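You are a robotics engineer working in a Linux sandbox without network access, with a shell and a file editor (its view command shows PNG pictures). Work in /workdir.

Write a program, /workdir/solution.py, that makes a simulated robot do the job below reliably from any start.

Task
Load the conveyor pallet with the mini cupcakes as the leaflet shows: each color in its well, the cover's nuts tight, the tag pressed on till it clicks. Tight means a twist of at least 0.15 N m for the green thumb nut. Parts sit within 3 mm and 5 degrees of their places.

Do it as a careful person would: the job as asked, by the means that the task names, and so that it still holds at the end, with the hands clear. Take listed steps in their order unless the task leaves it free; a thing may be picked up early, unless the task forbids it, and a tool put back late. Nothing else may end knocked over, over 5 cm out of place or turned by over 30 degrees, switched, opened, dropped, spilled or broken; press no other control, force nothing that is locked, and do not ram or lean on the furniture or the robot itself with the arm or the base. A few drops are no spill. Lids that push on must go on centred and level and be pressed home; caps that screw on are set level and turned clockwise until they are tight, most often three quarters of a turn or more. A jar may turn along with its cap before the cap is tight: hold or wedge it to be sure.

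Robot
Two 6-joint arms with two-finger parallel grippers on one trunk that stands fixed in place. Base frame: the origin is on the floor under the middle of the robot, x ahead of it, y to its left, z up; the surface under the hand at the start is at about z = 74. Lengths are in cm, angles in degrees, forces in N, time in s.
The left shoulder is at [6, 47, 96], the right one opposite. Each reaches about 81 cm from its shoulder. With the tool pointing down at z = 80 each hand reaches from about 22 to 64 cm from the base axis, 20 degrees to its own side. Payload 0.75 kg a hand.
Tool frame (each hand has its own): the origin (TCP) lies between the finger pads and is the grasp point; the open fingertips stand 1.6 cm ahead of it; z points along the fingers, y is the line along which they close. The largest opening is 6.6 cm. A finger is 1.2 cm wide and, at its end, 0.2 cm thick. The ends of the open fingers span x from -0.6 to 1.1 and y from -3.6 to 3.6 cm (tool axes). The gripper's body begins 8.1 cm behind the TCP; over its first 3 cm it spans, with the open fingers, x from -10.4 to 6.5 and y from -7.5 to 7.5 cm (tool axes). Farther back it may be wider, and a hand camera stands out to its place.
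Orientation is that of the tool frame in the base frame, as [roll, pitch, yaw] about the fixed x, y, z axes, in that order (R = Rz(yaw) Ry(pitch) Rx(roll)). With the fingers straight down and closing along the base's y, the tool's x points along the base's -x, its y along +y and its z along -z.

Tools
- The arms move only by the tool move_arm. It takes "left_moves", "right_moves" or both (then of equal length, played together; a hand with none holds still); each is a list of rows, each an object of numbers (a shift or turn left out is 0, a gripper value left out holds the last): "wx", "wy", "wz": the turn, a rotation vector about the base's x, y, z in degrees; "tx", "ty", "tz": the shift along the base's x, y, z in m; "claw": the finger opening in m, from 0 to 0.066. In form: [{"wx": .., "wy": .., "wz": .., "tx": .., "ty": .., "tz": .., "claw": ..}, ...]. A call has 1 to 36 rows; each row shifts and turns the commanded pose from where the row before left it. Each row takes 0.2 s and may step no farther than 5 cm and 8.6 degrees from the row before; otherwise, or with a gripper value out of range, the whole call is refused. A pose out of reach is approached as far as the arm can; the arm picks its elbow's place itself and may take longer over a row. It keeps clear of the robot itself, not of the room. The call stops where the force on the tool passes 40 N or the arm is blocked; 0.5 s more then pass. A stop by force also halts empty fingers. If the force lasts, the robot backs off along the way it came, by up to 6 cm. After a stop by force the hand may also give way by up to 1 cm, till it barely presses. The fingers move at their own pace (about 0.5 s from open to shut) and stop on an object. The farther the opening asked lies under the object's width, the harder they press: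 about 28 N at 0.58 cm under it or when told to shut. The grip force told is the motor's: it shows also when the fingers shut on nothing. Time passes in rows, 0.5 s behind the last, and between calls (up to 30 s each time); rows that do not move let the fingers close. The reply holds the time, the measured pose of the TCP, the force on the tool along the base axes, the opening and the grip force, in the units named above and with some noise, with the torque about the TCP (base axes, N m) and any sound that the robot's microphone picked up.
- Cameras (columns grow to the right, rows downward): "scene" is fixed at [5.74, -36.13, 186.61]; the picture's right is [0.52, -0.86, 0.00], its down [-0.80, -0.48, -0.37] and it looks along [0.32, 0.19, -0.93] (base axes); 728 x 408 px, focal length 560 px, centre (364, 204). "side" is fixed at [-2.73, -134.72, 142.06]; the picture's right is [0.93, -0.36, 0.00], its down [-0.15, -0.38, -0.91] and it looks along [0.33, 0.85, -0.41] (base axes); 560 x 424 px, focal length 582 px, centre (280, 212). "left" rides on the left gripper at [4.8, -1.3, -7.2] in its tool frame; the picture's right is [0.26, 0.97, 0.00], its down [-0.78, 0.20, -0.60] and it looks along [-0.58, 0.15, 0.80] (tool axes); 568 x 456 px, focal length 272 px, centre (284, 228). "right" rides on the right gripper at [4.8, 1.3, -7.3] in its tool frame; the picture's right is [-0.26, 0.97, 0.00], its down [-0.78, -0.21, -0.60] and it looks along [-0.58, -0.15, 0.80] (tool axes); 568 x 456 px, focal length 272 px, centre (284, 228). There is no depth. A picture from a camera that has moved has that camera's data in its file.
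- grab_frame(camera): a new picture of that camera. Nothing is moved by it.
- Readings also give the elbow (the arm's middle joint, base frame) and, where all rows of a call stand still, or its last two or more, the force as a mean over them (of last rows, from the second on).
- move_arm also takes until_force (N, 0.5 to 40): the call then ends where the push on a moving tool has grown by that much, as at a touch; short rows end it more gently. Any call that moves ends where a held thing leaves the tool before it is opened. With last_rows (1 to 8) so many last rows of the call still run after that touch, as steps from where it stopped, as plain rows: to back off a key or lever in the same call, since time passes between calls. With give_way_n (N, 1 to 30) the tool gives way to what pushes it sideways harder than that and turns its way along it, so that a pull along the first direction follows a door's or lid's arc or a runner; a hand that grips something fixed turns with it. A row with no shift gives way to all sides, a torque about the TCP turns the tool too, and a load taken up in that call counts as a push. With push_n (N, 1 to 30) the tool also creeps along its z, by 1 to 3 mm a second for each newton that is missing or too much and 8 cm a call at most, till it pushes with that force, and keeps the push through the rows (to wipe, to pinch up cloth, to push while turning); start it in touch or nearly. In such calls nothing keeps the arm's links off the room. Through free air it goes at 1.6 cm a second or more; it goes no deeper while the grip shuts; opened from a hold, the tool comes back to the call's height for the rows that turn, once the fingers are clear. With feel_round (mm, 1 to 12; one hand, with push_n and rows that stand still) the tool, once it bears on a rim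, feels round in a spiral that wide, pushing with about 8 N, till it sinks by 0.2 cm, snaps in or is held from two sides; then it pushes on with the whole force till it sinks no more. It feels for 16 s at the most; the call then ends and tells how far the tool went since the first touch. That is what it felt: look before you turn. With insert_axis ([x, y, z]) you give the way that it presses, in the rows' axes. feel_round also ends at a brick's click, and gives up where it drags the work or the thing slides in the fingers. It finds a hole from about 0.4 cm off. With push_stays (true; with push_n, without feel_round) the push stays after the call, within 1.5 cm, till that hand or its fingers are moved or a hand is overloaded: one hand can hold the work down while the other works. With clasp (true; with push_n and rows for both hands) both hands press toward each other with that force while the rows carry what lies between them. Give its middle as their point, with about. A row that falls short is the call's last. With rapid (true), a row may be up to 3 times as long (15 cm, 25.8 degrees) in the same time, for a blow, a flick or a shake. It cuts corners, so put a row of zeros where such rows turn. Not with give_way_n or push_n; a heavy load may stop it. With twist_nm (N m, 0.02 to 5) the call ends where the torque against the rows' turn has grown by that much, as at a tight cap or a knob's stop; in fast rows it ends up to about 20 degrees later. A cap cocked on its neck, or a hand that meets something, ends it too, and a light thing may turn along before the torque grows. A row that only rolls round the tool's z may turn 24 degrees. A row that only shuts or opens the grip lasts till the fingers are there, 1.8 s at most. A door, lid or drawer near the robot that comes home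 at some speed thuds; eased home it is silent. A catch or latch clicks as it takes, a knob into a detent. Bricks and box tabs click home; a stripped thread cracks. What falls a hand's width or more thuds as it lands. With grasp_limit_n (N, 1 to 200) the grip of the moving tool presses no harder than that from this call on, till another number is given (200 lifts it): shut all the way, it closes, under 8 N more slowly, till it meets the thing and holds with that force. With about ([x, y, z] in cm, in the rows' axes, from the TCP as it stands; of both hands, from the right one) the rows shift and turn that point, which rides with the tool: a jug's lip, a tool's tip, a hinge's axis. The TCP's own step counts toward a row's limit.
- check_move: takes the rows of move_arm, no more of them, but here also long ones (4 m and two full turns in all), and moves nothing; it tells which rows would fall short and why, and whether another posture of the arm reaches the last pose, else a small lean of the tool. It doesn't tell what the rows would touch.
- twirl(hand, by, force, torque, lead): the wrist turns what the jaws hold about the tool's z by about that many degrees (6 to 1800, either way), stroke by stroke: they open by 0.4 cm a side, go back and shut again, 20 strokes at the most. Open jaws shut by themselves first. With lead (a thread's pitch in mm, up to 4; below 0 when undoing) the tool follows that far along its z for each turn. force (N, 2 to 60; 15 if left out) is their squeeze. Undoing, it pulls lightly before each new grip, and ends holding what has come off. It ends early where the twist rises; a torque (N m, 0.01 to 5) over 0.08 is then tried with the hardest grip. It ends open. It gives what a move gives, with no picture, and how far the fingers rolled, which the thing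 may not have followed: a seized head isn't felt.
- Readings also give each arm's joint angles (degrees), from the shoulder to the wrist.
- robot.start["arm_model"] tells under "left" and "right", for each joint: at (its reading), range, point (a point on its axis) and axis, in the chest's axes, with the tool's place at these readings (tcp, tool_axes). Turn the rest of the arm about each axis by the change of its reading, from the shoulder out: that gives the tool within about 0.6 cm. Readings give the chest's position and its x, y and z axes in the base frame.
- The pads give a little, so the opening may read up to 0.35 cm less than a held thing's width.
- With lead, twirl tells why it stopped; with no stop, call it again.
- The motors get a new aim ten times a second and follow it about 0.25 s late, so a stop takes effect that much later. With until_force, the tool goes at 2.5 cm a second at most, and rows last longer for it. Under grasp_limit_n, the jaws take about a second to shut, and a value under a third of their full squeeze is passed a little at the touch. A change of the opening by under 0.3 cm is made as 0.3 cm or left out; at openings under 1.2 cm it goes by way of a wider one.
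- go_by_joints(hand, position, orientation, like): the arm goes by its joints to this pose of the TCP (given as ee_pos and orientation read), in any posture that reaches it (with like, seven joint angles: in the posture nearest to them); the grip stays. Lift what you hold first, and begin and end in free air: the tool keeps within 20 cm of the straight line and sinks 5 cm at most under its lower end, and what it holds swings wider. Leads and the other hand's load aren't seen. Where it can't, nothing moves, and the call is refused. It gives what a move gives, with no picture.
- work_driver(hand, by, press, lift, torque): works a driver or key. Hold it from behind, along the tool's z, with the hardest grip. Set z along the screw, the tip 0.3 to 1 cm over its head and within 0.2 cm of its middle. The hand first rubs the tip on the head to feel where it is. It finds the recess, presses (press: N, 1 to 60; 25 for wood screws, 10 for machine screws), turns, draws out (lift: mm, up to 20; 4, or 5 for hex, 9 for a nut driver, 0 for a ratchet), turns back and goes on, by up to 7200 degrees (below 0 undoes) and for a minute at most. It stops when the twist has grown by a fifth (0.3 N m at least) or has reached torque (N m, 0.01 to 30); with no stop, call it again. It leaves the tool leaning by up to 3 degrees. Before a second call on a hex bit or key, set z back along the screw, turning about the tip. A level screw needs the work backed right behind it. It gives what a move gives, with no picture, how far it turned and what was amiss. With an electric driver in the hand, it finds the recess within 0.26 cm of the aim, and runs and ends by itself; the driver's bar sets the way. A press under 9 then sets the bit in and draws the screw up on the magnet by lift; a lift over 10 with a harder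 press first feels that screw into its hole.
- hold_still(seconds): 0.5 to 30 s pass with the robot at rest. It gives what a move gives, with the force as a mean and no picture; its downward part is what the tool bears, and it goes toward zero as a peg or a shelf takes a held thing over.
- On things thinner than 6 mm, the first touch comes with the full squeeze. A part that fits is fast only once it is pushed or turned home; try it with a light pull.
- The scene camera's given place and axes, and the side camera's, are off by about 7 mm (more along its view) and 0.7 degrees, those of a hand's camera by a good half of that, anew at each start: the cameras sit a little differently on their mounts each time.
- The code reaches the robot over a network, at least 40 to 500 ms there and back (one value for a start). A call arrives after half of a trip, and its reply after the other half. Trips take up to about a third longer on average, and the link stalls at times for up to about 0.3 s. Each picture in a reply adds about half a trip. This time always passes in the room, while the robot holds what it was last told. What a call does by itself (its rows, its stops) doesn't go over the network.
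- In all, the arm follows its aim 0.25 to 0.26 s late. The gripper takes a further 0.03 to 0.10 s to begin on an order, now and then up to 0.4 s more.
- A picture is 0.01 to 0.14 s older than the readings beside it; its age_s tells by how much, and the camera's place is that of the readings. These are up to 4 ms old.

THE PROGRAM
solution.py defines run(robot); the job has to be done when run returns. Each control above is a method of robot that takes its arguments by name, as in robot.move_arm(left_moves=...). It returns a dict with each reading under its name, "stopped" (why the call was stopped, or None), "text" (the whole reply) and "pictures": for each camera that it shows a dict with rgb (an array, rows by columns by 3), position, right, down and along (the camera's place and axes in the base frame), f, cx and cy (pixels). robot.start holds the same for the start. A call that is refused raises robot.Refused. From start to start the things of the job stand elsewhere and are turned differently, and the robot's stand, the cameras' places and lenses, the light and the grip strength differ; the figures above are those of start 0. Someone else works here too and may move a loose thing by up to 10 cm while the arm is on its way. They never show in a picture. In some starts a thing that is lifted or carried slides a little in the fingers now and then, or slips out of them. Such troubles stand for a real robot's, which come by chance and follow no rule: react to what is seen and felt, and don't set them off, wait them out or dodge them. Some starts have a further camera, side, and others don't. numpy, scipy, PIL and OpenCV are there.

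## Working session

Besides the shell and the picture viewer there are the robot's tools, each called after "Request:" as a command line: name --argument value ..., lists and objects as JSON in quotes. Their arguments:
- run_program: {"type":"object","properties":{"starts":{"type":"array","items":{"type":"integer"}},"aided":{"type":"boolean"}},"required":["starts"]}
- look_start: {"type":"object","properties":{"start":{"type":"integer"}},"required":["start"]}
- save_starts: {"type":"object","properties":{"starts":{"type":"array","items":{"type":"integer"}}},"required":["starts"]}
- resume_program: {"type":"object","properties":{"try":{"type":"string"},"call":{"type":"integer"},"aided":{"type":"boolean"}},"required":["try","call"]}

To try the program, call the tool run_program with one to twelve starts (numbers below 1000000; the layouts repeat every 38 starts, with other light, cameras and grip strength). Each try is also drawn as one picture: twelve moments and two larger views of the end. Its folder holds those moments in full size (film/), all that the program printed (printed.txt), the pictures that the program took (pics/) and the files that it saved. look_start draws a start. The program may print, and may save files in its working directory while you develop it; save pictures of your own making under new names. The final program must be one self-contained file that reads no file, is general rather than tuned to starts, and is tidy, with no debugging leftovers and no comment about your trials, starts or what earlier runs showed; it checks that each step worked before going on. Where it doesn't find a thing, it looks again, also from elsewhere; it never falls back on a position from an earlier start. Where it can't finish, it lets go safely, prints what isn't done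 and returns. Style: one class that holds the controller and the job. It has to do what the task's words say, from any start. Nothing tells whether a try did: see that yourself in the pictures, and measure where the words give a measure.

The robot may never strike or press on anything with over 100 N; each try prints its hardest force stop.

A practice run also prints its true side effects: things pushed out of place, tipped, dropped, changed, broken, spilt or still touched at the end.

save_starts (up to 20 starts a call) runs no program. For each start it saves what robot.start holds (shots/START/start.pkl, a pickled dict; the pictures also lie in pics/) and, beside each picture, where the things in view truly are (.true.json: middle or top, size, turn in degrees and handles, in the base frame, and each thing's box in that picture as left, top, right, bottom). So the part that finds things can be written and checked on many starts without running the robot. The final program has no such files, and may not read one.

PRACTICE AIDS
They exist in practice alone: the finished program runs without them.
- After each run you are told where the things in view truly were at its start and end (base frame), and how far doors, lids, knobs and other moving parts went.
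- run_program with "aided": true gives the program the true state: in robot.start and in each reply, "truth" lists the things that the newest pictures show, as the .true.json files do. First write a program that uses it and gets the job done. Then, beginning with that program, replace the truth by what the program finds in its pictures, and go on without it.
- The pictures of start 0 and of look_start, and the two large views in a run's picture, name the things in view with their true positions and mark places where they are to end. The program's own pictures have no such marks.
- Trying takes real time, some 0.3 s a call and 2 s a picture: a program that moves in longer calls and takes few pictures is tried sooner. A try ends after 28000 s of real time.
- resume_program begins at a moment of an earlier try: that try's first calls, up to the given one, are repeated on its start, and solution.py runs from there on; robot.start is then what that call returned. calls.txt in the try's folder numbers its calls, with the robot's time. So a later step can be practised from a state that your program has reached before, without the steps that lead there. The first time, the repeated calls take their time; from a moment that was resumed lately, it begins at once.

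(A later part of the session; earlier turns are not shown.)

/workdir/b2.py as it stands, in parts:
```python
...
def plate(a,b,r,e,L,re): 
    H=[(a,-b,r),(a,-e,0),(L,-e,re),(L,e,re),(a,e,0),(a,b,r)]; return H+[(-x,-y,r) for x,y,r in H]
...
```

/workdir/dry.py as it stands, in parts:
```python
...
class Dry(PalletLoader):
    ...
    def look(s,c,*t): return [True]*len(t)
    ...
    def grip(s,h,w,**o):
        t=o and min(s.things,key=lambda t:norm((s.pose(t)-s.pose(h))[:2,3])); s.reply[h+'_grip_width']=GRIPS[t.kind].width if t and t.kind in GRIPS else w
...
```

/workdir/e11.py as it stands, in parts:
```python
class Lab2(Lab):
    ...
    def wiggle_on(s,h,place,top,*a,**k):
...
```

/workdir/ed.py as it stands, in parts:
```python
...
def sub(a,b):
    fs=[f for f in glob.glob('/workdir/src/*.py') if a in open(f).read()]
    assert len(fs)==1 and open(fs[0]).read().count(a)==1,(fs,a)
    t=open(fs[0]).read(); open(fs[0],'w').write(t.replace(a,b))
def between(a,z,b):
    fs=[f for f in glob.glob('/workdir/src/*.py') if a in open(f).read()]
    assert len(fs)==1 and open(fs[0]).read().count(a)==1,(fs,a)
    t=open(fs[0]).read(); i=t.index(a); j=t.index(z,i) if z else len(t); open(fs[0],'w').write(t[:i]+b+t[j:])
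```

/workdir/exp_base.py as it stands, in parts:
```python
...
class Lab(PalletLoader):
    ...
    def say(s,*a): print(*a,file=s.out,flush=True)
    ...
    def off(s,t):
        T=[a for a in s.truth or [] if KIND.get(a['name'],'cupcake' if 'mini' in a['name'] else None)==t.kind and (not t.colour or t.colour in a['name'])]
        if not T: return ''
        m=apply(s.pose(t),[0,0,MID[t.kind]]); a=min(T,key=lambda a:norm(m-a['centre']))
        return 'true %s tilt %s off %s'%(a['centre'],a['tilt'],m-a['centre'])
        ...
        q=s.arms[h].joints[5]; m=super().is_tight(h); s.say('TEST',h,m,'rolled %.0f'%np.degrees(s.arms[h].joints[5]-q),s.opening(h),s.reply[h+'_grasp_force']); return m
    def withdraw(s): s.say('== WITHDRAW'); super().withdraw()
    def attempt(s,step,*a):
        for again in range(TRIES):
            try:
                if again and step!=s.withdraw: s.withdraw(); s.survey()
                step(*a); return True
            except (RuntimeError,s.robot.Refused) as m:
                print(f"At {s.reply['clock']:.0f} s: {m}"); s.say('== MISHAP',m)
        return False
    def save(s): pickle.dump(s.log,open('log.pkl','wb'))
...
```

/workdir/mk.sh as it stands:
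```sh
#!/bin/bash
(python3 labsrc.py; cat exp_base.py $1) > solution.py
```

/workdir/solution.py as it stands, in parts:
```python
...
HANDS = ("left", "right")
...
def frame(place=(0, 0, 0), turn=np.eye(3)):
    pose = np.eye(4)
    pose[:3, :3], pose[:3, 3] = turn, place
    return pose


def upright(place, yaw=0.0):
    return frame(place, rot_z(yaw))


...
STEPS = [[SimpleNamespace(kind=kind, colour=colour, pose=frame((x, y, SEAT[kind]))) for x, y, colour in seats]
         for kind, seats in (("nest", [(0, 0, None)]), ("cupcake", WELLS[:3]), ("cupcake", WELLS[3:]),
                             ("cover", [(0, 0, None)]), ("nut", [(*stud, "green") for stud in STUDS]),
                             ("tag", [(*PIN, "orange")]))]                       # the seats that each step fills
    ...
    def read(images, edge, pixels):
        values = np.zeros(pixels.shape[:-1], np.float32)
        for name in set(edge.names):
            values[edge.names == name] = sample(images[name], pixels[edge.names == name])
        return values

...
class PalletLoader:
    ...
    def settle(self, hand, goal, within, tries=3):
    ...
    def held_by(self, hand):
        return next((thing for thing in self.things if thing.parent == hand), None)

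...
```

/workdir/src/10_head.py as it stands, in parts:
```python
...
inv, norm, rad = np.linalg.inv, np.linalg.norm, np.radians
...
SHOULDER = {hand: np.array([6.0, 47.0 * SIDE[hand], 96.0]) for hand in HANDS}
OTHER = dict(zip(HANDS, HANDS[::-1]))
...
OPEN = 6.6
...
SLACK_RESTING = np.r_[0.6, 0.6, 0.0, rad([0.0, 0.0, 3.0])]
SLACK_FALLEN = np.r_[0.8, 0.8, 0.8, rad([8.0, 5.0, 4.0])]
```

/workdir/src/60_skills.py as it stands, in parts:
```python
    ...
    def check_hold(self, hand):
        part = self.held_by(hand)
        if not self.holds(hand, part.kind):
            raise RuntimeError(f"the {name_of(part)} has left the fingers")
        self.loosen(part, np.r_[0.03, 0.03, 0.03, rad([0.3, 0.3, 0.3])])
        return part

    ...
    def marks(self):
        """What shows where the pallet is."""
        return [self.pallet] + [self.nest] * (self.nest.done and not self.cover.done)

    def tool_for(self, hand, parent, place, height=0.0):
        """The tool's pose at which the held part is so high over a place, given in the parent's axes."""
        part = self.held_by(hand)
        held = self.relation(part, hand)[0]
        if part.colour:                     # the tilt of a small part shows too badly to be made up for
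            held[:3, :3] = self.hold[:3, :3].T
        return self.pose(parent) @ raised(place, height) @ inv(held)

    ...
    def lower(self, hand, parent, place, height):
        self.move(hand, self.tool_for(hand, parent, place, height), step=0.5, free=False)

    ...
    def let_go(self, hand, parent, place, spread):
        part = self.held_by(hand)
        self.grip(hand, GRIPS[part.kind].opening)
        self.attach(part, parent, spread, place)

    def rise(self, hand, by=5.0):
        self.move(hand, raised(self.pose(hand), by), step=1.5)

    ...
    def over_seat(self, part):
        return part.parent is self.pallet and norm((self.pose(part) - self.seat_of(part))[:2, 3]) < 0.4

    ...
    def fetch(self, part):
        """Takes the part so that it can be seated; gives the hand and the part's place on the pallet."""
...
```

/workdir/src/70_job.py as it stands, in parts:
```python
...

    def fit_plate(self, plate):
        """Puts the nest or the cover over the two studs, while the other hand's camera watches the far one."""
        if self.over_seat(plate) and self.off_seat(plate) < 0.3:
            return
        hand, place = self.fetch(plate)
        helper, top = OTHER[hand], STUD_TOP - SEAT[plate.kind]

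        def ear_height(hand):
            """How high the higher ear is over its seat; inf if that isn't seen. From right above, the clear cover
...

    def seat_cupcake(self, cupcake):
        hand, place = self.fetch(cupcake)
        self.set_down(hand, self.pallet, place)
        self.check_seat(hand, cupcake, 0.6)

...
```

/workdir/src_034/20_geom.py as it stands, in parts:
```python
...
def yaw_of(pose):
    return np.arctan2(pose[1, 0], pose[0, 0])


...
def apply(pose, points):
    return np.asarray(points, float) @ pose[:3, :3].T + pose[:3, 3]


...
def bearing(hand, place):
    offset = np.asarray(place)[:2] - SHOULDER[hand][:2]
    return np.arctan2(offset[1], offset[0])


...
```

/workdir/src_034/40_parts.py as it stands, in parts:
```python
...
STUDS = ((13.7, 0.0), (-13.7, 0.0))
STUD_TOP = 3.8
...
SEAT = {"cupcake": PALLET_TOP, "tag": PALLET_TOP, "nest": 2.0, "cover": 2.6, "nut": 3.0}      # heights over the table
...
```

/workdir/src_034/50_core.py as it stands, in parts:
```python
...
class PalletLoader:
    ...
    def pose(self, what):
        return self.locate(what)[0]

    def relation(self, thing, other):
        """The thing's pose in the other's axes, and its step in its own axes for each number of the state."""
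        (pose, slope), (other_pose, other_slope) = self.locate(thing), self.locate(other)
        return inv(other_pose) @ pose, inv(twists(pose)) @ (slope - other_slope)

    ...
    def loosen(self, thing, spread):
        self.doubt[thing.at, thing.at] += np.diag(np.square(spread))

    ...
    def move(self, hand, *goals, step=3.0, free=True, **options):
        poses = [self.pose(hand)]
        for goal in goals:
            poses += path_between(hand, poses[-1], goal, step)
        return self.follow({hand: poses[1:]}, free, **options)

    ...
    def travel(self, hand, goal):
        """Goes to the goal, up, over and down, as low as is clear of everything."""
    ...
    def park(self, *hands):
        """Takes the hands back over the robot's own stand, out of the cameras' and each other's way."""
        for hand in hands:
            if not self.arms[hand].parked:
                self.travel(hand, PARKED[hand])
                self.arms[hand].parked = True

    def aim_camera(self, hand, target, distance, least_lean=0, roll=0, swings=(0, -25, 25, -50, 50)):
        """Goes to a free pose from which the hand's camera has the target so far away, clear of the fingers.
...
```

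View /workdir/v/a.png

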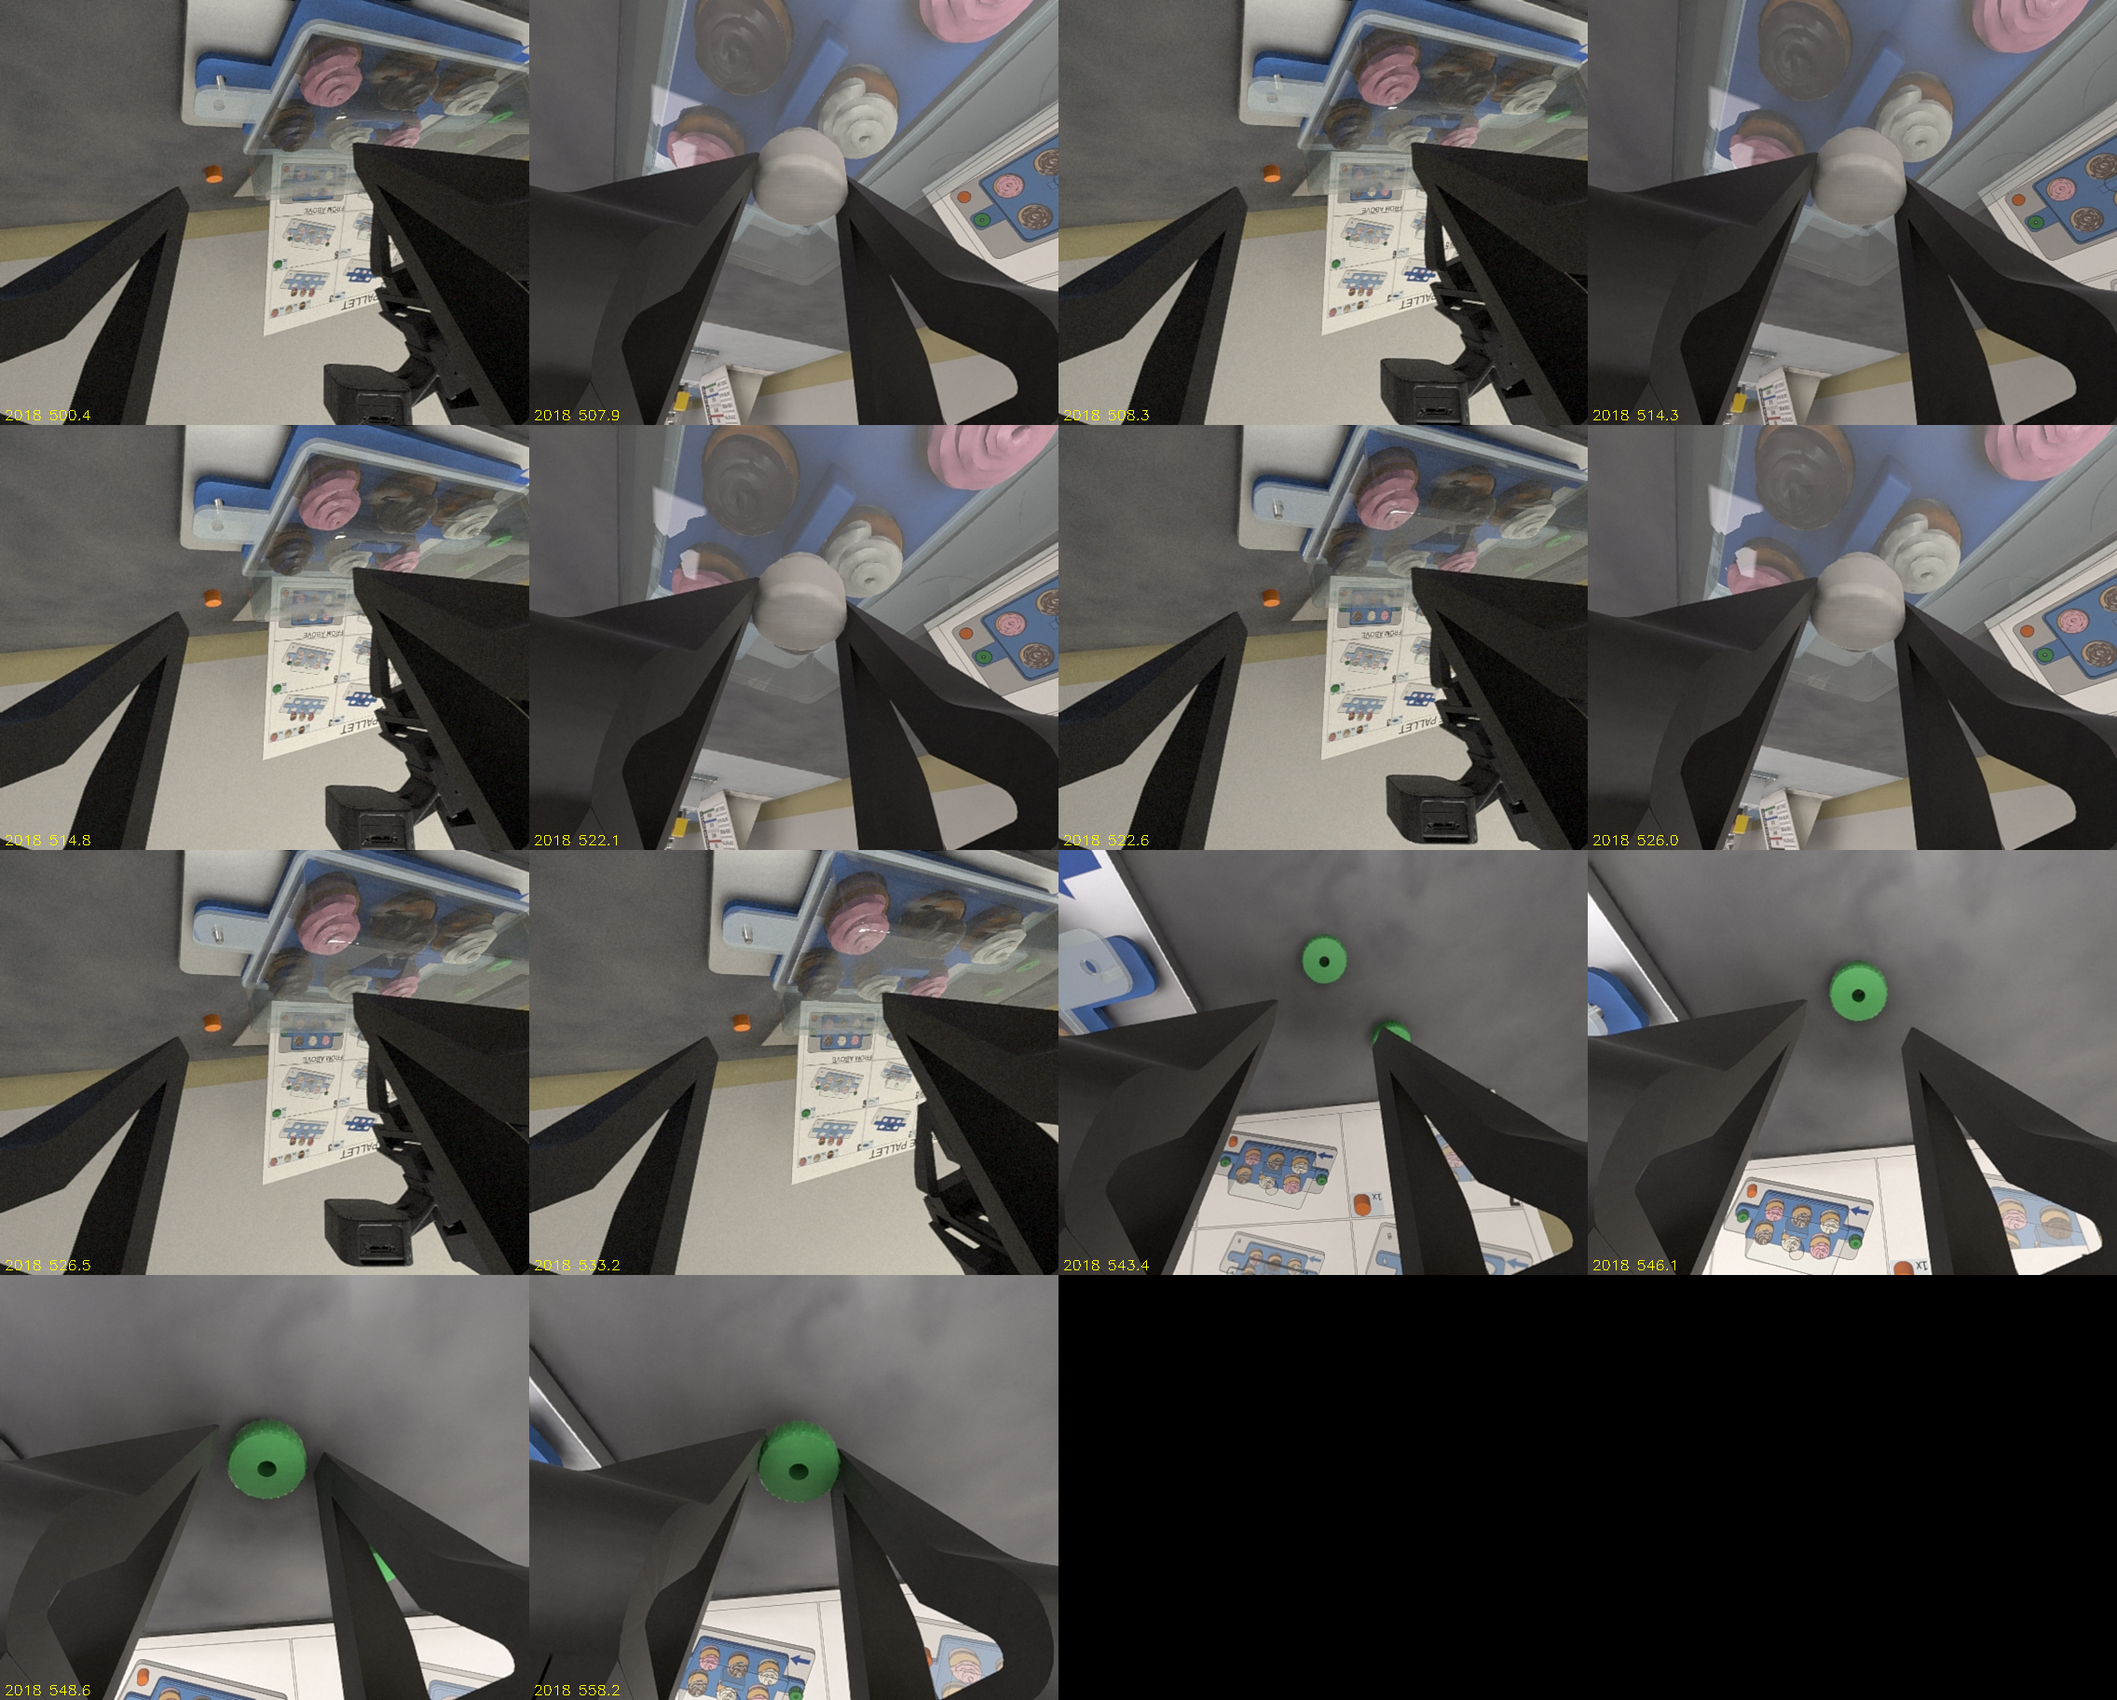

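Request:
run_program --starts '[2018]' --aided true

```text
start 2018: the program ran to its end; ended at 489 s after 283 calls; force stops 0; side effects: none; picture: runs/039_start2018/film.png
truly, at the start (base frame, cm): conveyor pallet middle [46.5, 6.5, 75.9], turned -90.0 degrees; nest plate middle [50.7, -28.5, 75.8], turned 39.0 degrees; pink mini cupcake middle [31.9, -9.1, 76.7], turned 172.0 degrees; white mini cupcake middle [29.2, 18.3, 76.7], turned 8.0 degrees; brown mini cupcake middle [33.6, 10.9, 76.7], turned 110.0 degrees; white mini cupcake middle [33.0, 3.4, 76.7], turned 59.0 degrees; brown mini cupcake middle [41.7, 27.1, 76.7], turned 124.0 degrees; pink mini cupcake middle [25.0, -0.1, 76.7], turned 155.0 degrees; clear cover middle [40.5, 43.0, 77.9], turned -6.0 degrees; green thumb nut middle [55.0, 30.4, 74.8], turned -115.0 degrees; green thumb nut middle [48.1, 27.0, 74.8], turned -92.0 degrees; orange tag middle [64.9, -10.1, 74.9], turned 2.0 degrees; cupcake pallet leaflet middle [70.6, 17.4, 87.3], turned -96.0 degrees
truly, at the end (base frame, cm): conveyor pallet middle [44.9, 1.8, 75.9], turned -93.0 degrees; nest plate middle [44.9, 1.8, 77.8], turned 87.0 degrees; pink mini cupcake middle [41.1, -5.0, 77.9], turned 154.0 degrees; white mini cupcake middle [41.7, 8.8, 77.9], turned 6.0 degrees; brown mini cupcake middle [48.1, -5.1, 77.9], turned 93.0 degrees; white mini cupcake middle [48.3, 1.7, 77.9], turned 116.0 degrees; brown mini cupcake middle [41.5, 2.1, 77.9], turned 137.0 degrees; pink mini cupcake middle [48.7, 8.4, 77.9], turned 135.0 degrees; clear cover middle [44.9, 1.9, 80.5], turned -93.0 degrees; green thumb nut middle [55.0, 30.4, 74.8], turned -115.0 degrees; green thumb nut middle [48.1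, 27.0, 74.8], turned -92.0 degrees; orange tag middle [64.9, -10.1, 74.9], turned 2.0 degrees; cupcake pallet leaflet middle [70.6, 17.4, 87.3], turned -96.0 degrees
```

```bash
cd /workdir && cat runs/039_start2018/printed.txt; cat lg.sh; ./lg.sh 039_start2018 "fit_plate" 0 90 2 | cut -c1-230
```

```text
# lg.sh dir pattern before after [nth]
grep -n -E "$2" runs/$1/log.txt | sed -n "${5:-1}p" | cut -d: -f1 | (read n; sed -n "$((n-$3)),$((n+$4))p" runs/$1/log.txt) | sed -E 's/ +/ /g; s/\[ /[/g; s/ \]/]/g; s/<fill//; s/<attempt//' | cut -c1-175bash: ./lg.sh: Permission denied
```

```bash
cd /workdir && bash lg.sh 039_start2018 "== fit_plate" 0 75 2
```

```text
== fit_plate t422 cover
== take t422 cover left lean 12 cost 3.1
t428 travel<park<take right [1. -19.5 100.] err [0. 0.13 0.14] [0.1 -0. 0.1] F [0.3, 0.2, 0.3] w 5.83 
t434 travel<reach_for<take left [39.4 42.83 90.94] err [-0.01 -0.09 0.04] [0. -0.1 -0.] F [1.6, -1.0, -1.5] w 4.82 
 #83 reach_for left cover ok p0.77 l708 s2 true [40.5, 43.0, 77.9] tilt 0 off [0.59 0.14 0.]
t437 reach_for<take<fetch left [40.28 43.03 86.54] err [-0.07 -0.1 -0.1] [-0.1 -0.1 -0.] F [0.0, 0.1, -1.2] w 4.82 
 #84 reach_for left cover ok p0.89 l806 s1 true [40.5, 43.0, 77.9] tilt 0 off [0.58 0.16 0.]
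t440 reach_for<take<fetch left [41.2 43.18 82.14] err [-0.04 -0.02 0.06] [0.2 -0. 0.] F [1.8, -0.2, -1.0] w 4.82 
 #85 reach_for left cover ok p0.82 l902 s4 true [40.5, 43.0, 77.9] tilt 0 off [0.59 0.16 0.]
t442 settle<reach_for<take left [41.21 43.19 82.14] err [-0.11 -0.05 0.03] [0. 0.3 0.] F [3.1, -0.5, -1.0] w 4.82 
t444 settle<reach_for<take left [41.21 43.19 82.14] err [-0.09 0. 0.03] [-0. 0.2 0.1] F [2.2, -0.6, -1.0] w 4.82 
GRIP left cover 3.1 23.0
t448 take<fetch<fit_plate left [41.18 43.18 85.1] err [0.36 -0.12 0.13] [-0.2 -0.5 0.1] F [-3.9, 1.4, -2.8] w 3.1 
 #86 watch left cover ok p0.88 l742 s0 true [40.0, 43.2, 80.8] tilt 0 off [0.68 0.14 -0.] rel [1.74 0.01 7.88] tl 0.5
t455 travel<fit_plate left [45.49 1.73 91.17] err [0.32 0.17 -0.19] [0.1 0.3 0.2] F [5.8, -6.0, 0.1] w 3.1 
t460 travel<aim_camera<fit_plate right [37.35 -12.76 88.33] err [0.2 0.16 0.17] [0.1 -0.2 0.3] F [-2.0, -3.2, -1.4] w 6.59 
 #87 ear_height left pallet ok p0.69 l287 s0 true [44.9, 1.8, 75.9] tilt 0 off [0.64 0.04 -0.]
 #88 ear_height right pallet ok p0.99 l395 s3 true [44.9, 1.8, 75.9] tilt 0 off [0.64 0.04 -0.01]
 #88 ear_height right nest ok p0.82 l703 s1 true [44.9, 1.8, 77.8] tilt 0 off [0.61 0.11 0.04] rel [-0.07 -0.01 2.04] tl 0.4
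 #88 ear_height right cover ok p0.96 l82 s1 true [44.6, 1.8, 86.9] tilt 1 off [0.58 0. 0.16] rel [1.76 0. 7.88] tl 0.3
t464 fit_plate left [45.51 1.72 87.26] err [0.12 -0.02 0.17] [-0.2 -0. 0.] F [3.3, -4.4, -0.4] w 3.1 
 #89 ear_height left pallet ok p0.96 l237 s3 true [44.9, 1.8, 75.9] tilt 0 off [0.64 0.03 -0.01]
 #90 ear_height right pallet ok p0.97 l374 s3 true [44.9, 1.8, 75.9] tilt 0 off [0.64 0.03 -0.01]
 #90 ear_height right nest ok p0.74 l698 s3 true [44.9, 1.8, 77.8] tilt 0 off [0.62 0.11 0.03] rel [-0.07 -0.01 2.04] tl 0.4
 #90 ear_height right cover ok p0.88 l330 s3 true [44.8, 1.9, 82.8] tilt 0 off [0.54 -0.03 0.07] rel [1.76 0.02 7.91] tl 0.3
t468 settle<wiggle_on<fit_plate left [45.55 1.68 86.25] err [0.29 -0.02 0.03] [-0.2 -0.2 -0.1] F [-5.8, 7.3, -2.7] w 3.1 
t469 settle<wiggle_on<fit_plate left [45.55 1.68 86.25] err [0.17 -0.02 0.16] [-0.1 -0.1 -0.1] F [-0.5, 0.4, -2.4] w 3.1 
t470 settle<wiggle_on<fit_plate left [45.55 1.68 86.25] err [0.14 -0.12 0.03] [-0.4 -0.4 0.1] F [-8.1, 8.6, -2.9] w 3.1 
t472 settle<wiggle_on<fit_plate left [45.55 1.68 86.25] err [-0.09 0.02 -0.01] [0. 0.3 0.] F [5.0, -4.9, -1.5] w 3.1 
 #91 ear_height left pallet ok p0.94 l221 s4 true [44.9, 1.8, 75.9] tilt 0 off [0.64 0.04 -0.01]
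 #92 ear_height right pallet ok p0.97 l405 s1 true [44.9, 1.8, 75.9] tilt 0 off [0.63 0.04 -0.01]
 #92 ear_height right nest ok p0.71 l697 s1 true [44.9, 1.8, 77.8] tilt 0 off [0.61 0.11 0.03] rel [-0.07 -0.01 2.04] tl 0.4
 #92 ear_height right cover ok p0.90 l439 s2 true [45.1, 1.8, 82.0] tilt 0 off [0.57 0.06 0.03] rel [1.8 -0.01 7.94] tl 0.6
t480 wiggle_on<fit_plate left [45.6 1.64 84.93] err [0.05 -0.03 0.09] [-0.1 -0.2 0.1] F [-6.3, 6.1, -2.4] w 3.1 
 #93 ear_height left pallet ok p1.00 l224 s0 true [44.9, 1.8, 75.9] tilt 0 off [0.64 0.04 -0.01]
 #94 ear_height right pallet ok p0.97 l396 s4 true [44.9, 1.8, 75.9] tilt 0 off [0.63 0.04 -0.]
 #94 ear_height right nest ok p0.81 l697 s1 true [44.9, 1.8, 77.8] tilt 0 off [0.61 0.11 0.03] rel [-0.07 -0.01 2.03] tl 0.4
 #94 ear_height right cover ok p0.96 l428 s0 true [44.9, 1.8, 80.6] tilt 0 off [0.57 0.07 -0.] rel [1.8 -0. 7.95] tl 0.3
t482 lower<fit_plate left [45.58 1.66 84.49] err [-0.05 0.06 -0.35] [0.2 0.2 -0.1] F [6.9, -7.9, 3.8] w 3.1 
 #95 ear_height left pallet ok p1.00 l218 s0 true [44.9, 1.8, 75.9] tilt 0 off [0.63 0.04 -0.]
 #96 ear_height right pallet ok p0.99 l402 s2 true [44.9, 1.8, 75.9] tilt 0 off [0.63 0.04 -0.]
 #96 ear_height right nest ok p0.83 l692 s2 true [44.9, 1.8, 77.8] tilt 0 off [0.61 0.11 0.03] rel [-0.07 -0.01 2.03] tl 0.4
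 #96 ear_height right cover ok p0.97 l433 s13 true [45.0, 1.7, 80.6] tilt 0 off [0.69 -0.02 0.05] rel [1.71 0.04 7.93] tl 0.1
t485 lower<fit_plate left [45.47 1.75 84.71] err [0.03 0.04 -0.19] [0.2 0.1 -0.1] F [-1.7, 1.9, -1.6] w 3.1 
t489 rise<fit_plate left [45.39 1.72 91.9] err [0.1 -0.07 -0.04] [-0. -0.1 -0.] F [-4.4, 4.7, -2.2] w 4.79 
 #97 check_seat right pallet ok p0.99 l391 s2 true [44.9, 1.8, 75.9] tilt 0 off [0.63 0.05 -0.]
 #97 check_seat right nest ok p0.83 l697 s0 true [44.9, 1.8, 77.8] tilt 0 off [0.61 0.11 0.03] rel [-0.07 -0.01 2.03] tl 0.4
 #97 check_seat right cover ok p0.93 l419 s1 true [44.9, 1.9, 80.5] tilt 0 off [0.59 0.01 0.01] rel [-0.07 -0.03 2.62] tl 0.3
```

```bash
cd /workdir && cp -r src src_037 && cat ed.py && python3 - <<'EOF'
from ed import *
between('''    def fit_plate(self, plate):''','''    def seat_cupcake(self, cupcake):''','''    def ear_views(self, hand):
        """Takes the hand's camera to one slanting view after another of the pallet's end on its side."""
        end = min(apply(self.pose(self.pallet), [(0.75 * x, y, STUD_TOP) for x, y in STUDS]),
                  key=lambda point: norm(point - SHOULDER[hand]))
        slant = bearing(hand, end) - yaw_of(self.pose(self.pallet))
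        across = [swing for swing in (0, -15, 15, -30, 30) if abs(np.sin(slant + rad(swing))) > 0.55]
        self.grip(hand, OPEN)
        return (distance for distance in (21, 25, 29) if self.aim_camera(hand, end, distance, 29, swings=across))

    def ears_off(self, plate):
        """How far the hole in each of the plate's ears is from its seat, in the pallet's axes."""
        holes = apply(self.relation(plate, self.pallet)[0], [(x, y, 0) for x, y in STUDS])
        return holes[np.argsort(-holes[:, 0])] - [(x, y, SEAT[plate.kind]) for x, y in STUDS]

    def sits(self, plate, first):
        """Looks at each of the plate's ears from its own side, and tells whether both are down over their studs."""
        self.loosen(plate, SLACK_ASKEW)
        seen = []
        for hand in (first, OTHER[first]):
            seen.append(any(self.look(hand, *self.marks(), plate)[-1] for _ in self.ear_views(hand)))
            self.park(hand)
        return all(seen) and norm(self.ears_off(plate), axis=1).max() < 0.55

    def set_on_studs(self, plate):
        """Puts the nest or the cover over the studs, while the other hand's camera watches the far one.
        Gives the hand that watched."""
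        hand, place = self.fetch(plate)
        helper, top = OTHER[hand], STUD_TOP - SEAT[plate.kind]

        def ear_height(hand):
            """How high the higher ear is over its seat; inf if that isn't seen. From right above, the clear cover
            and the nest under it can't be told apart, so only the helper looks at those."""
            self.check_hold(hand)
            own = self.look(hand, self.pallet, *[plate] * (plate is self.nest))
            *shown, seen = self.look(helper, *self.marks(), plate)
            if not any(shown + own[:1]):
                raise RuntimeError("the pallet isn't where it should be")
            return np.inf if seen is False else self.ears_off(plate)[:, 2].max()

        self.travel(hand, self.tool_for(hand, self.pallet, place, 6.5 if plate is self.cover else 4.5))
        if not any(self.ear_views(helper)):
            helper = hand
        ear_height(hand)
        self.move(hand, self.tool_for(hand, self.pallet, place, top + 1.4), step=1.2)
        ear_height(hand)
        self.wiggle_on(hand, place, top, 0.35, ear_height, twist=rad(3), deepest=1.0)
        self.lower(hand, self.pallet, place, -0.25)
        if ear_height(hand) > 0.6 * top:
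            raise RuntimeError(f"the {plate.kind} doesn't go down")
        self.lower(hand, self.pallet, place, 0.0)
        self.let_go(hand, self.pallet, place, np.r_[0.1, 0.1, 0.1, rad([0.5, 0.3, 0.4])])
        self.rise(hand, 7)
        return helper

    def fit_plate(self, plate):
        if not (self.over_seat(plate) and self.sits(plate, "left")) and not self.sits(plate, self.set_on_studs(plate)):
            raise RuntimeError(f"the {plate.kind} doesn't sit in its place")

''')
sub('''SLACK_FALLEN = np.r_''','''SLACK_ASKEW = np.r_[0.0, 0.0, 0.3, rad([0.0, 1.5, 0.4])]  # a plate may rest on one stud
SLACK_FALLEN = np.r_''')
EOF
grep -n "def seat_cupcake" -B8 -A3 src/70_job.py; cat e11.py; cat dall.sh; cat dry.py | head -80
```

```text
import glob
def sub(a,b):
    fs=[f for f in glob.glob('/workdir/src/*.py') if a in open(f).read()]
    assert len(fs)==1 and open(fs[0]).read().count(a)==1,(fs,a)
    t=open(fs[0]).read(); open(fs[0],'w').write(t.replace(a,b))
def between(a,z,b):
    fs=[f for f in glob.glob('/workdir/src/*.py') if a in open(f).read()]
    assert len(fs)==1 and open(fs[0]).read().count(a)==1,(fs,a)
    t=open(fs[0]).read(); i=t.index(a); j=t.index(z,i) if z else len(t); open(fs[0],'w').write(t[:i]+b+t[j:])
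54-        self.let_go(hand, self.pallet, place, np.r_[0.1, 0.1, 0.1, rad([0.5, 0.3, 0.4])])
55-        self.rise(hand, 7)
56-        return helper
57-
58-    def fit_plate(self, plate):
59-        if not (self.over_seat(plate) and self.sits(plate, "left")) and not self.sits(plate, self.set_on_studs(plate)):
60-            raise RuntimeError(f"the {plate.kind} doesn't sit in its place")
61-
62:    def seat_cupcake(self, cupcake):
63-        hand, place = self.fetch(cupcake)
64-        self.set_down(hand, self.pallet, place)
65-        self.check_seat(hand, cupcake, 0.6)
class Lab2(Lab):
    forced=set()
    def check_seat(s,h,p,w):
        if not p.colour and ('seat',p.kind) not in s.forced:
            s.forced.add(('seat',p.kind)); raise RuntimeError('TEST false alarm')
        super().check_seat(h,p,w)
    def wiggle_on(s,h,place,top,*a,**k):
        p=s.held_by(h)
        if not p.colour and ('drop',p.kind) not in s.forced:
            s.forced.add(('drop',p.kind)); r=np.random.default_rng(int(s.reply['clock']*100))
            off=upright((*r.normal(0,.35,2),0),rad(r.normal(0,1.5)))
            s.say('== DROP',off[:2,3],np.degrees(yaw_of(off)))
            s.move(h,s.tool_for(h,s.pallet,place@off,top+0.6),step=1.0); s.grip(h,GRIPS[p.kind].opening)
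            raise RuntimeError('TEST drop')
        super().wiggle_on(h,place,top,*a,**k)
def run(robot):
    s=Lab2(robot)
    try:
        if s.attempt(s.get_ready): print(all(s.attempt(s.fill, step) for step in STEPS[:4] for _ in step))
        s.attempt(s.withdraw)
    finally: s.save()
(python3 dry.py $(seq 0 18) > v/d0.txt &  python3 dry.py $(seq 19 37) > v/d1.txt; wait); cat v/d0.txt v/d1.txt | sed -E 's/\([0-5]\.[0-9]\)//g' | cut -c1-230
"""kinematic dry run of the planner"""
from d1 import *
from lib0 import load
import time,traceback
class Rob:
    class Refused(Exception): pass
class Dry(PalletLoader):
    def __init__(s,n,L=None):
        r=Rob(); r.start=load(n); super().__init__(r); s.reply=dict(r.start); s.ev=[]; s.L=L or layout(n); s.ims=[]; s.n=n; s.worst=9; s.tw=0; s.dist=0
        if not any(k=='leaflet' for k,c,p in s.L):
            P=[p for k,c,p in s.L if k=='pallet'][0]; far=max([P[0,3]+13]+[p[0,3]+4 for k,c,p in s.L if c and abs(p[1,3]-P[1,3])<24])
            s.L.append(('leaflet',None,pickle.load(open('leaflets.pkl','rb'))[n]))
    def search(s,c,parts,on_pallet=False):
        L=list(s.L)
        for p in parts:
            if p.base is None:
                i=next(i for i,e in enumerate(L) if e[0]==p.kind and e[1]==p.colour); p.base=L.pop(i)[2]
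        return []
    def look(s,c,*t): return [True]*len(t)
    def resume_control(s,h): pass
    def holds(s,h,k): return True
    def grip(s,h,w,**o):
        t=o and min(s.things,key=lambda t:norm((s.pose(t)-s.pose(h))[:2,3])); s.reply[h+'_grip_width']=GRIPS[t.kind].width if t and t.kind in GRIPS else w
    def follow(s,paths,free=False,**o):
        for h,ps in paths.items():
            for p in ps:
                j=np.degrees(inverse(h,p))
                if norm(wrist_of(p)-SHOULDER[h])>60.3 or abs(j[5])>172 or j[4]<5 or j[4]>125 or abs(j[3])>110: s.ev.append('UNREACH %s %s'%(h,j.round())); break
            if len(paths)==1:
                held=s.held_by(h); g=gaps(ps,hand_points(s.opening(h)),[o for o in s.obstacles() if norm((o[1]-ps[-1])[:2,3])>1.5 and norm((o[1]-ps[0])[:2,3])>1.5 and not(o[0]=='pallet' and s.opening(h)<2.5)]).min()
                if g<0: s.ev.append('HIT %s %.1f %s'%(h,g,[f.name for f in traceback.extract_stack()[-4:-1]]))
            s.arms[h].joints=inverse(h,ps[-1]); s.arms[h].parked=False
            if s.arms[h].push>15: s.clicked=True
        o=[apply(s.pose(h),hand_points(4)) for h in HANDS]; d=norm(o[0][:,None]-o[1],axis=2).min()
        if d<4: s.ev.append('HANDS %.1f'%d)
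        return s.reply
    def turn_nut(s,h,q):
        nut=min(s.things,key=lambda t:norm((s.pose(t)-s.pose(h))[:2,3])); nut.base[2,3]=max(3,nut.base[2,3]-.2)
    def is_tight(s,h): return True
    def take(s,p,plan):
        s.ev.append('%s%s:%s%d(%.1f)'%((p.colour or p.kind)[:2],'' if s.fin else '*',plan.hand[0].upper(),round(np.degrees(np.arccos(-plan.hold[2,2]))),plan.cost)); super().take(p,plan)
    fin=True
    def put_aside(s,*a):
        s.fin=False; r=super().put_aside(*a); s.fin=True; return r
    def snap(s): s.ims.append(draw([(t.kind,t.colour,s.pose(t)) for t in s.things],str(s.n)))
    def slide(s,sh,ho):
        s.ev.append('SLIDE%s%s'%(sh[:2],[int(round(np.degrees(np.arccos(-p[2,2])))) for p in ho.values()])); super().slide(sh,ho); s.snap()
if __name__=='__main__':
    ims=[]
    for n in map(int,sys.argv[1:] or range(38)):
        t0=time.time(); d=Dry(n)
        import io,contextlib; f=io.StringIO()
        with contextlib.redirect_stdout(f): d.work()
        print(n,'%.0fs'%(time.time()-t0),' '.join(d.ev),'' if f.getvalue()=='The pallet is loaded.\n' else '\n    '+f.getvalue().replace('\n',' | ')[:300],flush=True); ims+=d.ims[:1]
    if ims: sheet(ims,5,'v/dry%s.png'%(sys.argv[1:] or [''])[0])
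```

```bash
cd /workdir && python3 - <<'EOF'
from ed import *
sub('''        if not (self.over_seat(plate) and self.sits(plate, "left")) and not self.sits(plate, self.set_on_studs(plate)):
            raise''','''        if self.over_seat(plate) and self.sits(plate, HANDS[0]):
            return
        helper = self.set_on_studs(plate)
        if not self.sits(plate, helper):
            raise''')
t=open('exp_base.py').read()
if 'def sits' not in t:
    t=t.replace("    def withdraw(s):","""    def sits(s,p,h):
        r=super().sits(p,h); s.say('SITS',p.kind,r,norm(s.ears_off(p),axis=1),s.ears_off(p).ravel(),s.off(p)); return r
    def withdraw(s):""")
    open('exp_base.py','w').write(t)
EOF
cat > e12.py <<'EOF'
class Lab2(Lab):
    forced=set(); bias=None
    def set_on_studs(s,p):
        s.want = p.kind not in s.forced; s.forced.add(p.kind)
        try: return super().set_on_studs(p)
        finally: s.bias=None
    def wiggle_on(s,h,place,top,*a,**k):
        p=s.held_by(h)
        if not p.colour and s.want:
            r=np.random.default_rng(int(s.reply['clock']*100))
            x=min(STUDS,key=lambda q:norm(apply(s.pose(s.pallet),[(*q,3)])[0]-SHOULDER[OTHER[h]]))[0]
            ang=rad(r.uniform(1.1,1.6))*r.choice([-1,1])
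            s.bias=frame((x,0,0))@upright((0,0,0),ang)@frame((-x,0,0)); s.say('== BIAS',p.kind,x,np.degrees(ang))
            s.settle(h,s.tool_for(h,s.pallet,place,top+.35),0.07,4); a[1](h)
            s.settle(h,s.tool_for(h,s.pallet,place,top+.35),0.07,4)
            s.move(h,s.tool_for(h,s.pallet,place,top*.45),step=.3,free=False)
            return
        super().wiggle_on(h,place,top,*a,**k)
    def lower(s,h,par,place,height):
        if s.bias is None: super().lower(h,par,place,height)
    def tool_for(s,h,par,place,height=0.0):
        return super().tool_for(h,par,place if s.bias is None else s.bias@place,height)
    def ears_off(s,p):
        return super().ears_off(p)*(s.bias is None)
    def let_go(s,*a):
        s.bias=None; super().let_go(*a)
def run(robot):
    s=Lab2(robot)
    try:
        if s.attempt(s.get_ready): print(all(s.attempt(s.fill, step) for step in STEPS[:4] for _ in step))
        s.attempt(s.withdraw)
    finally: s.save()
EOF
head -12 d1.py; cat labsrc.py; bash mk.sh e12.py; python3 -c "import ast;ast.parse(open('solution.py').read())"; nproc; time bash dall.sh
```

```text
from tools import *
from lib0 import truth
KIND={'conveyor pallet':'pallet','nest plate':'nest','clear cover':'cover','green thumb nut':'nut','orange tag':'tag'}
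def layout(s):
    out=[]
    for t in truth(s):
        k=KIND.get(t['name'],'cupcake' if 'mini' in t['name'] else 'leaflet' if 'leaflet' in t['name'] else None)
        P=upright([*t['centre'][:2],TABLE],rad(t['yaw']))
        if k=='leaflet': P=P@frame([0,-9.65,0])
        if k: out.append((k,t['name'].split()[0] if k in('cupcake','nut','tag') else None,P))
    return out
COL={'pink':(255,130,170),'white':(255,255,255),'brown':(150,90,50),'green':(0,220,0),'orange':(255,150,0),'pallet':(200,200,200),'nest':(60,120,255),'cover':(0,255,255),'leaflet':(255,255,0)}
import glob
def source():
    t=''.join(open(f).read() for f in sorted(glob.glob('/workdir/src/*.py')))
    a='        if fit is None or fit.length < 25:\n'; assert t.count(a)==1
    t=t.replace(a,'        self.last_fit = fit\n'+a)
    a='part=edge.length @ good / edge.length.sum())'; assert t.count(a)==1
    return t.replace(a,a[:-1]+', edge=edge, miss=miss - rows @ step, good=good, bias=step[6])')
if __name__=='__main__': print(source())
2
0 19s gr*:L0 SLIDE[-3.  9.][12, 0] ne:R0 pi:R18 wh:R6 br:R0 wh:L0 br:R0 pi:R0 co:L18 gr:R0 gr*:L30 gr:L0 or:R6 
1 24s gr*:L0 gr*:R18(8.2) SLIDE[-3.   7.5][6, 0] ne:R0 pi:R6 br:R0 wh:R18(6.9) wh:L0 br:R6 pi:R0 co:L18 gr:L0 gr:R0 or:R12 
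2 14s SLIDE[-7.5  3. ][18, 0] ne:R12 wh:L12 br:L0 pi:R0 pi:L18 br:R24 wh:R0 co:L18 gr:L0 gr*:L18 gr:R0 or*:R0 or:L12 
3 19s br*:L0 br*:R0 SLIDE[-10.5  -1.5][0, 6] ne:R6 wh:R18 pi:L6 br:R0 br:L0 wh:L0 pi:R0 co:L12 gr:L0 gr*:L0 gr:R0 or:R12 
4 27s br*:L0 wh*:R0 pi*:R0 SLIDE[-7.5 -7.5][0, 0] ne:R0 br:R6 wh:R6 pi:L0 pi:R0 wh:L0 br:L6 co:L6 gr:L0 gr*:L0 gr:R0 or*:R35(7.0) or:R6 
5 28s wh*:L0 br*:R0 pi*:R6 gr*:L0 gr*:R0 SLIDE[-13.5  10.5][24, 0] ne:R0 wh:L24 pi:R6 br:R0 wh:L0 br:R6 pi:R0 co:L12 gr:R0 gr:L0 or:R6 
6 19s br*:L0 wh*:R0 SLIDE[-10.5   0. ][12, 0] ne:R6 pi:R24 wh:R6 br:R0 br:L6 wh:L0 pi:R0 co:L18 gr:L0 gr*:L0 gr:R0 or:R6 
7 20s br*:L0 SLIDE[-3.  6.][0, 0] ne:R0 wh:R0 pi:L0 br:R0 wh:L0 br:L0 pi:R0 co:L6 gr:L0 gr*:L6(8.3) gr:R0 or:R12 
8 24s br*:L0 br*:R0 wh*:R0 SLIDE[-9.   1.5][6, 0] ne:R0 pi:R24 wh:R6 br:R0 br:L6 wh:L0 pi:R0 co:L12 gr:L0 gr:R0 or:R18 
9 21s br*:R0 wh*:R0 SLIDE[-9.  3.][12, 0] ne:R0 pi:R12 br:R0 wh:R0 wh:L0 br:R6 pi:R0 co:L18 gr:R0 gr:L0 or:R6 
10 19s gr*:L0 SLIDE[-1.5  4.5][6, 0] ne:R0 pi:R24 wh:R12 br:R0 br:R6 wh:L0 pi:R0 co:L18 gr:R0 gr:L0 or:R6 
11 24s br*:L0 wh*:R0 gr*:R35(7.9) SLIDE[-10.5  -1.5][0, 0] ne:R6 pi:L24 wh:L0 br:R0 pi:R0 wh:L0 br:L6 co:L0 gr:R0 gr:L0 or:R6 
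12 22s br*:L0 br*:R0 or*:R0 SLIDE[-9.   1.5][6, 0] ne:R0 pi:R24 wh:R12 br:R0 br:L6 wh:L0 pi:R0 co:L12 gr:L0 gr*:L18 gr:R0 or:R6 
13 23s br*:R0 br*:R0 pi*:R0 gr*:R0 SLIDE[-12.   3.][24, 0] ne:R0 wh:R18 pi:R6 br:R0 wh:L12 br:R6 pi:R0 co:L30 gr:R0 gr:L0 or:R6 
14 24s wh*:R0 br*:R0 pi*:R0 SLIDE[-12.   3.][24, 0] ne:R0 pi:R6 br:R0 wh:R0 wh:R0 br:R6 pi:R0 co:L24 gr*:L24 gr:L0 gr*:L0 gr:R0 or:R6 
15 20s wh*:R0 gr*:L0 gr*:R35(8.0) SLIDE[-4.5  3. ][12, 0] ne:R0 pi:R24 wh:R12 br:R0 wh:L0 br:R6 pi:R0 co:L24 gr:L0 gr:R0 or:R18 
16 23s br*:R0 wh*:R0 pi*:R0 or*:L6 SLIDE[-9.   4.5][12, 0] ne:R6 pi:L6 wh:R12 br:R0 br:L12 wh:L0 pi:R0 co:L18 gr*:L30 gr:R0 gr*:L12 gr:L0 or:R12 
17 20s gr*:L0 SLIDE[-3.  10.5][18, 0] ne:R0 pi:R24 wh:R12 br:R0 wh:L0 br:R6 pi:R0 co:L18 gr:L0 gr*:L18 gr:R0 or:R6 
18 20s gr*:L0 gr*:R0 SLIDE[-6.  9.][24, 0] ne:R6 pi:R24 wh:R12 br:R0 wh:L0 br:R6 pi:R0 co:L24 gr:L0 gr:R0 or:R6 
19 18s br*:L0 SLIDE[-9.   1.5][0, 0] ne:R0 pi:R18 wh:R6 br:R0 br:L0 wh:L0 pi:R0 co:L6 gr:R0 gr:L0 or:R6 
20 16s gr*:R30(7.0) SLIDE[-3.   1.5][6, 0] ne:R0 br:R18 pi:R12 wh:R0 wh:L6 br:R6 pi:R0 co:L24 gr:R0 gr*:L24 gr:L0 or:R6 
21 22s br*:R6 or*:R0 SLIDE[-12.   -4.5][0, 0] ne:R0 pi:L0 br:R0 wh:R0 wh:L0 br:L0 pi:R6 co:L6 gr:L0 gr*:L0 gr:R0 or:R6 
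22 22s br*:L0 wh*:R0 pi*:R0 SLIDE[-7.5  1.5][12, 0] ne:R6 pi:L24 wh:R18 br:R0 br:R6 wh:L0 pi:R0 co:L18 gr:L0 gr*:L0 gr:R0 or:R6 
23 18s wh*:L0 gr*:L0 SLIDE[-6.  3.][12, 0] ne:R0 pi:R18 wh:R6 br:R0 wh:L6 br:R6 pi:R0 co:L24 gr:L0 gr*:L24(6.2) gr:R0 or:R6 
24 17s SLIDE[-1.5 -1.5][0, 0] ne:R0 pi:R18 wh:R6 br:R0 wh:L0 br:R0 pi:R0 co:L24 gr:L0 gr*:L0 gr:R0 or:R6 
25 18s pi*:R0 SLIDE[-3.  -1.5][0, 0] ne:R12 pi:L24 wh:R24 br:R0 br:R18 pi:R0 wh:L0 co:L24 gr:R0 gr:L0 or:R6 
26 20s gr*:R42(8.6) SLIDE[-1.5  3. ][6, 0] ne:R0 pi:R18 wh:R6 br:R0 wh:L0 br:R6 pi:R0 co:L24 gr:L0 gr:R0 or:R6 
27 20s br*:L0 wh*:L0 pi*:L18 SLIDE[-9.  0.][0, 0] ne:R12 br:L24 wh:L12 pi:L0 wh:L0 br:L0 pi:R0 co:L6 gr*:L24 gr:R0 gr:L0 or*:L35(6.7) or:R6 
28 22s br*:R0 br*:R0 SLIDE[-12.    1.5][12, 0] ne:R0 pi:R0 br:R0 wh:R0 wh:L0 br:R0 pi:R0 co:L24 gr:L0 gr*:L6 gr:R0 or:R6 
29 20s wh*:L0 gr*:L42(10.4) SLIDE[-1.5  4.5][6, 0] ne:R0 pi:R18 wh:R6 br:R0 wh:L0 br:R6 pi:R0 co:L24 gr:R0 gr:L0 or:R12 
30 22s br*:R0 br*:R0 pi*:R0 SLIDE[-9.   4.5][18, 0] ne:R0 pi:R18 wh:R0 br:R0 wh:L0 br:R6 pi:R0 co:L24 gr:L0 gr*:L12 gr:R0 or*:R24 or:R6 
31 23s br*:L0 br*:R0 wh*:R0 gr*:R42(8.2) or*:R0 SLIDE[-12.   10.5][45, 0] ne:R0 pi:R12 br:R0 wh:R0 wh:L18 br:R6 pi:R0 co:L30 gr:R0 gr:L0 or:R6 
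32 23s wh*:L6 br*:R0 pi*:R0 gr*:L6 gr*:R0 SLIDE[-10.5   4.5][12, 0] ne:R6 pi:R24 wh:L24(6.6) br:R0 wh:L0 br:R6 pi:R0 co:L12 gr:R0 gr:L0 or:R6 
33 20s br*:R18 br*:L6 wh*:R6 pi*:R0 SLIDE[-10.5   0. ][18, 6] ne:R6 pi:R24 wh:R12 br:R0 br:L18 wh:L6 pi:R0 co:L24 gr:L0 gr*:L30 gr:R0 or:R12 
34 25s br*:L0 br*:R6 wh*:R0 pi*:R0 pi*:R0 SLIDE[-13.5  -1.5][18, 12] ne:R6 pi:R24 wh:R12 br:R0 br:L18 wh:L0 pi:R0 co:L24 gr:L0 gr*:L18 gr:R0 or:R6 
35 26s wh*:R30 br*:R0 br*:R0 wh*:R0 gr*:R0 SLIDE[-10.5   9. ][30, 0] ne:R6 pi:R24 wh:R12 br:R0 wh:R12 br:R6 pi:R0 co:L24 gr:R0 gr:L0 or:R6 
36 20s pi*:R0 gr*:L24(6.1) SLIDE[-3. -9.][0, 0] ne:R0 br:R12 wh:R12 pi:L6 br:L6 wh:L0 pi:R0 co:L18 gr:R0 gr:L0 or:R6 
37 20s gr*:L0 gr*:L0 SLIDE[-3.  9.][12, 0] ne:R0 pi:R18 wh:R6 br:R0 wh:L0 br:R6 pi:R0 co:L18 gr:R0 gr:L0 or:R18 
real	6m49.906s
user	13m16.925s
sys	0m2.109s
```

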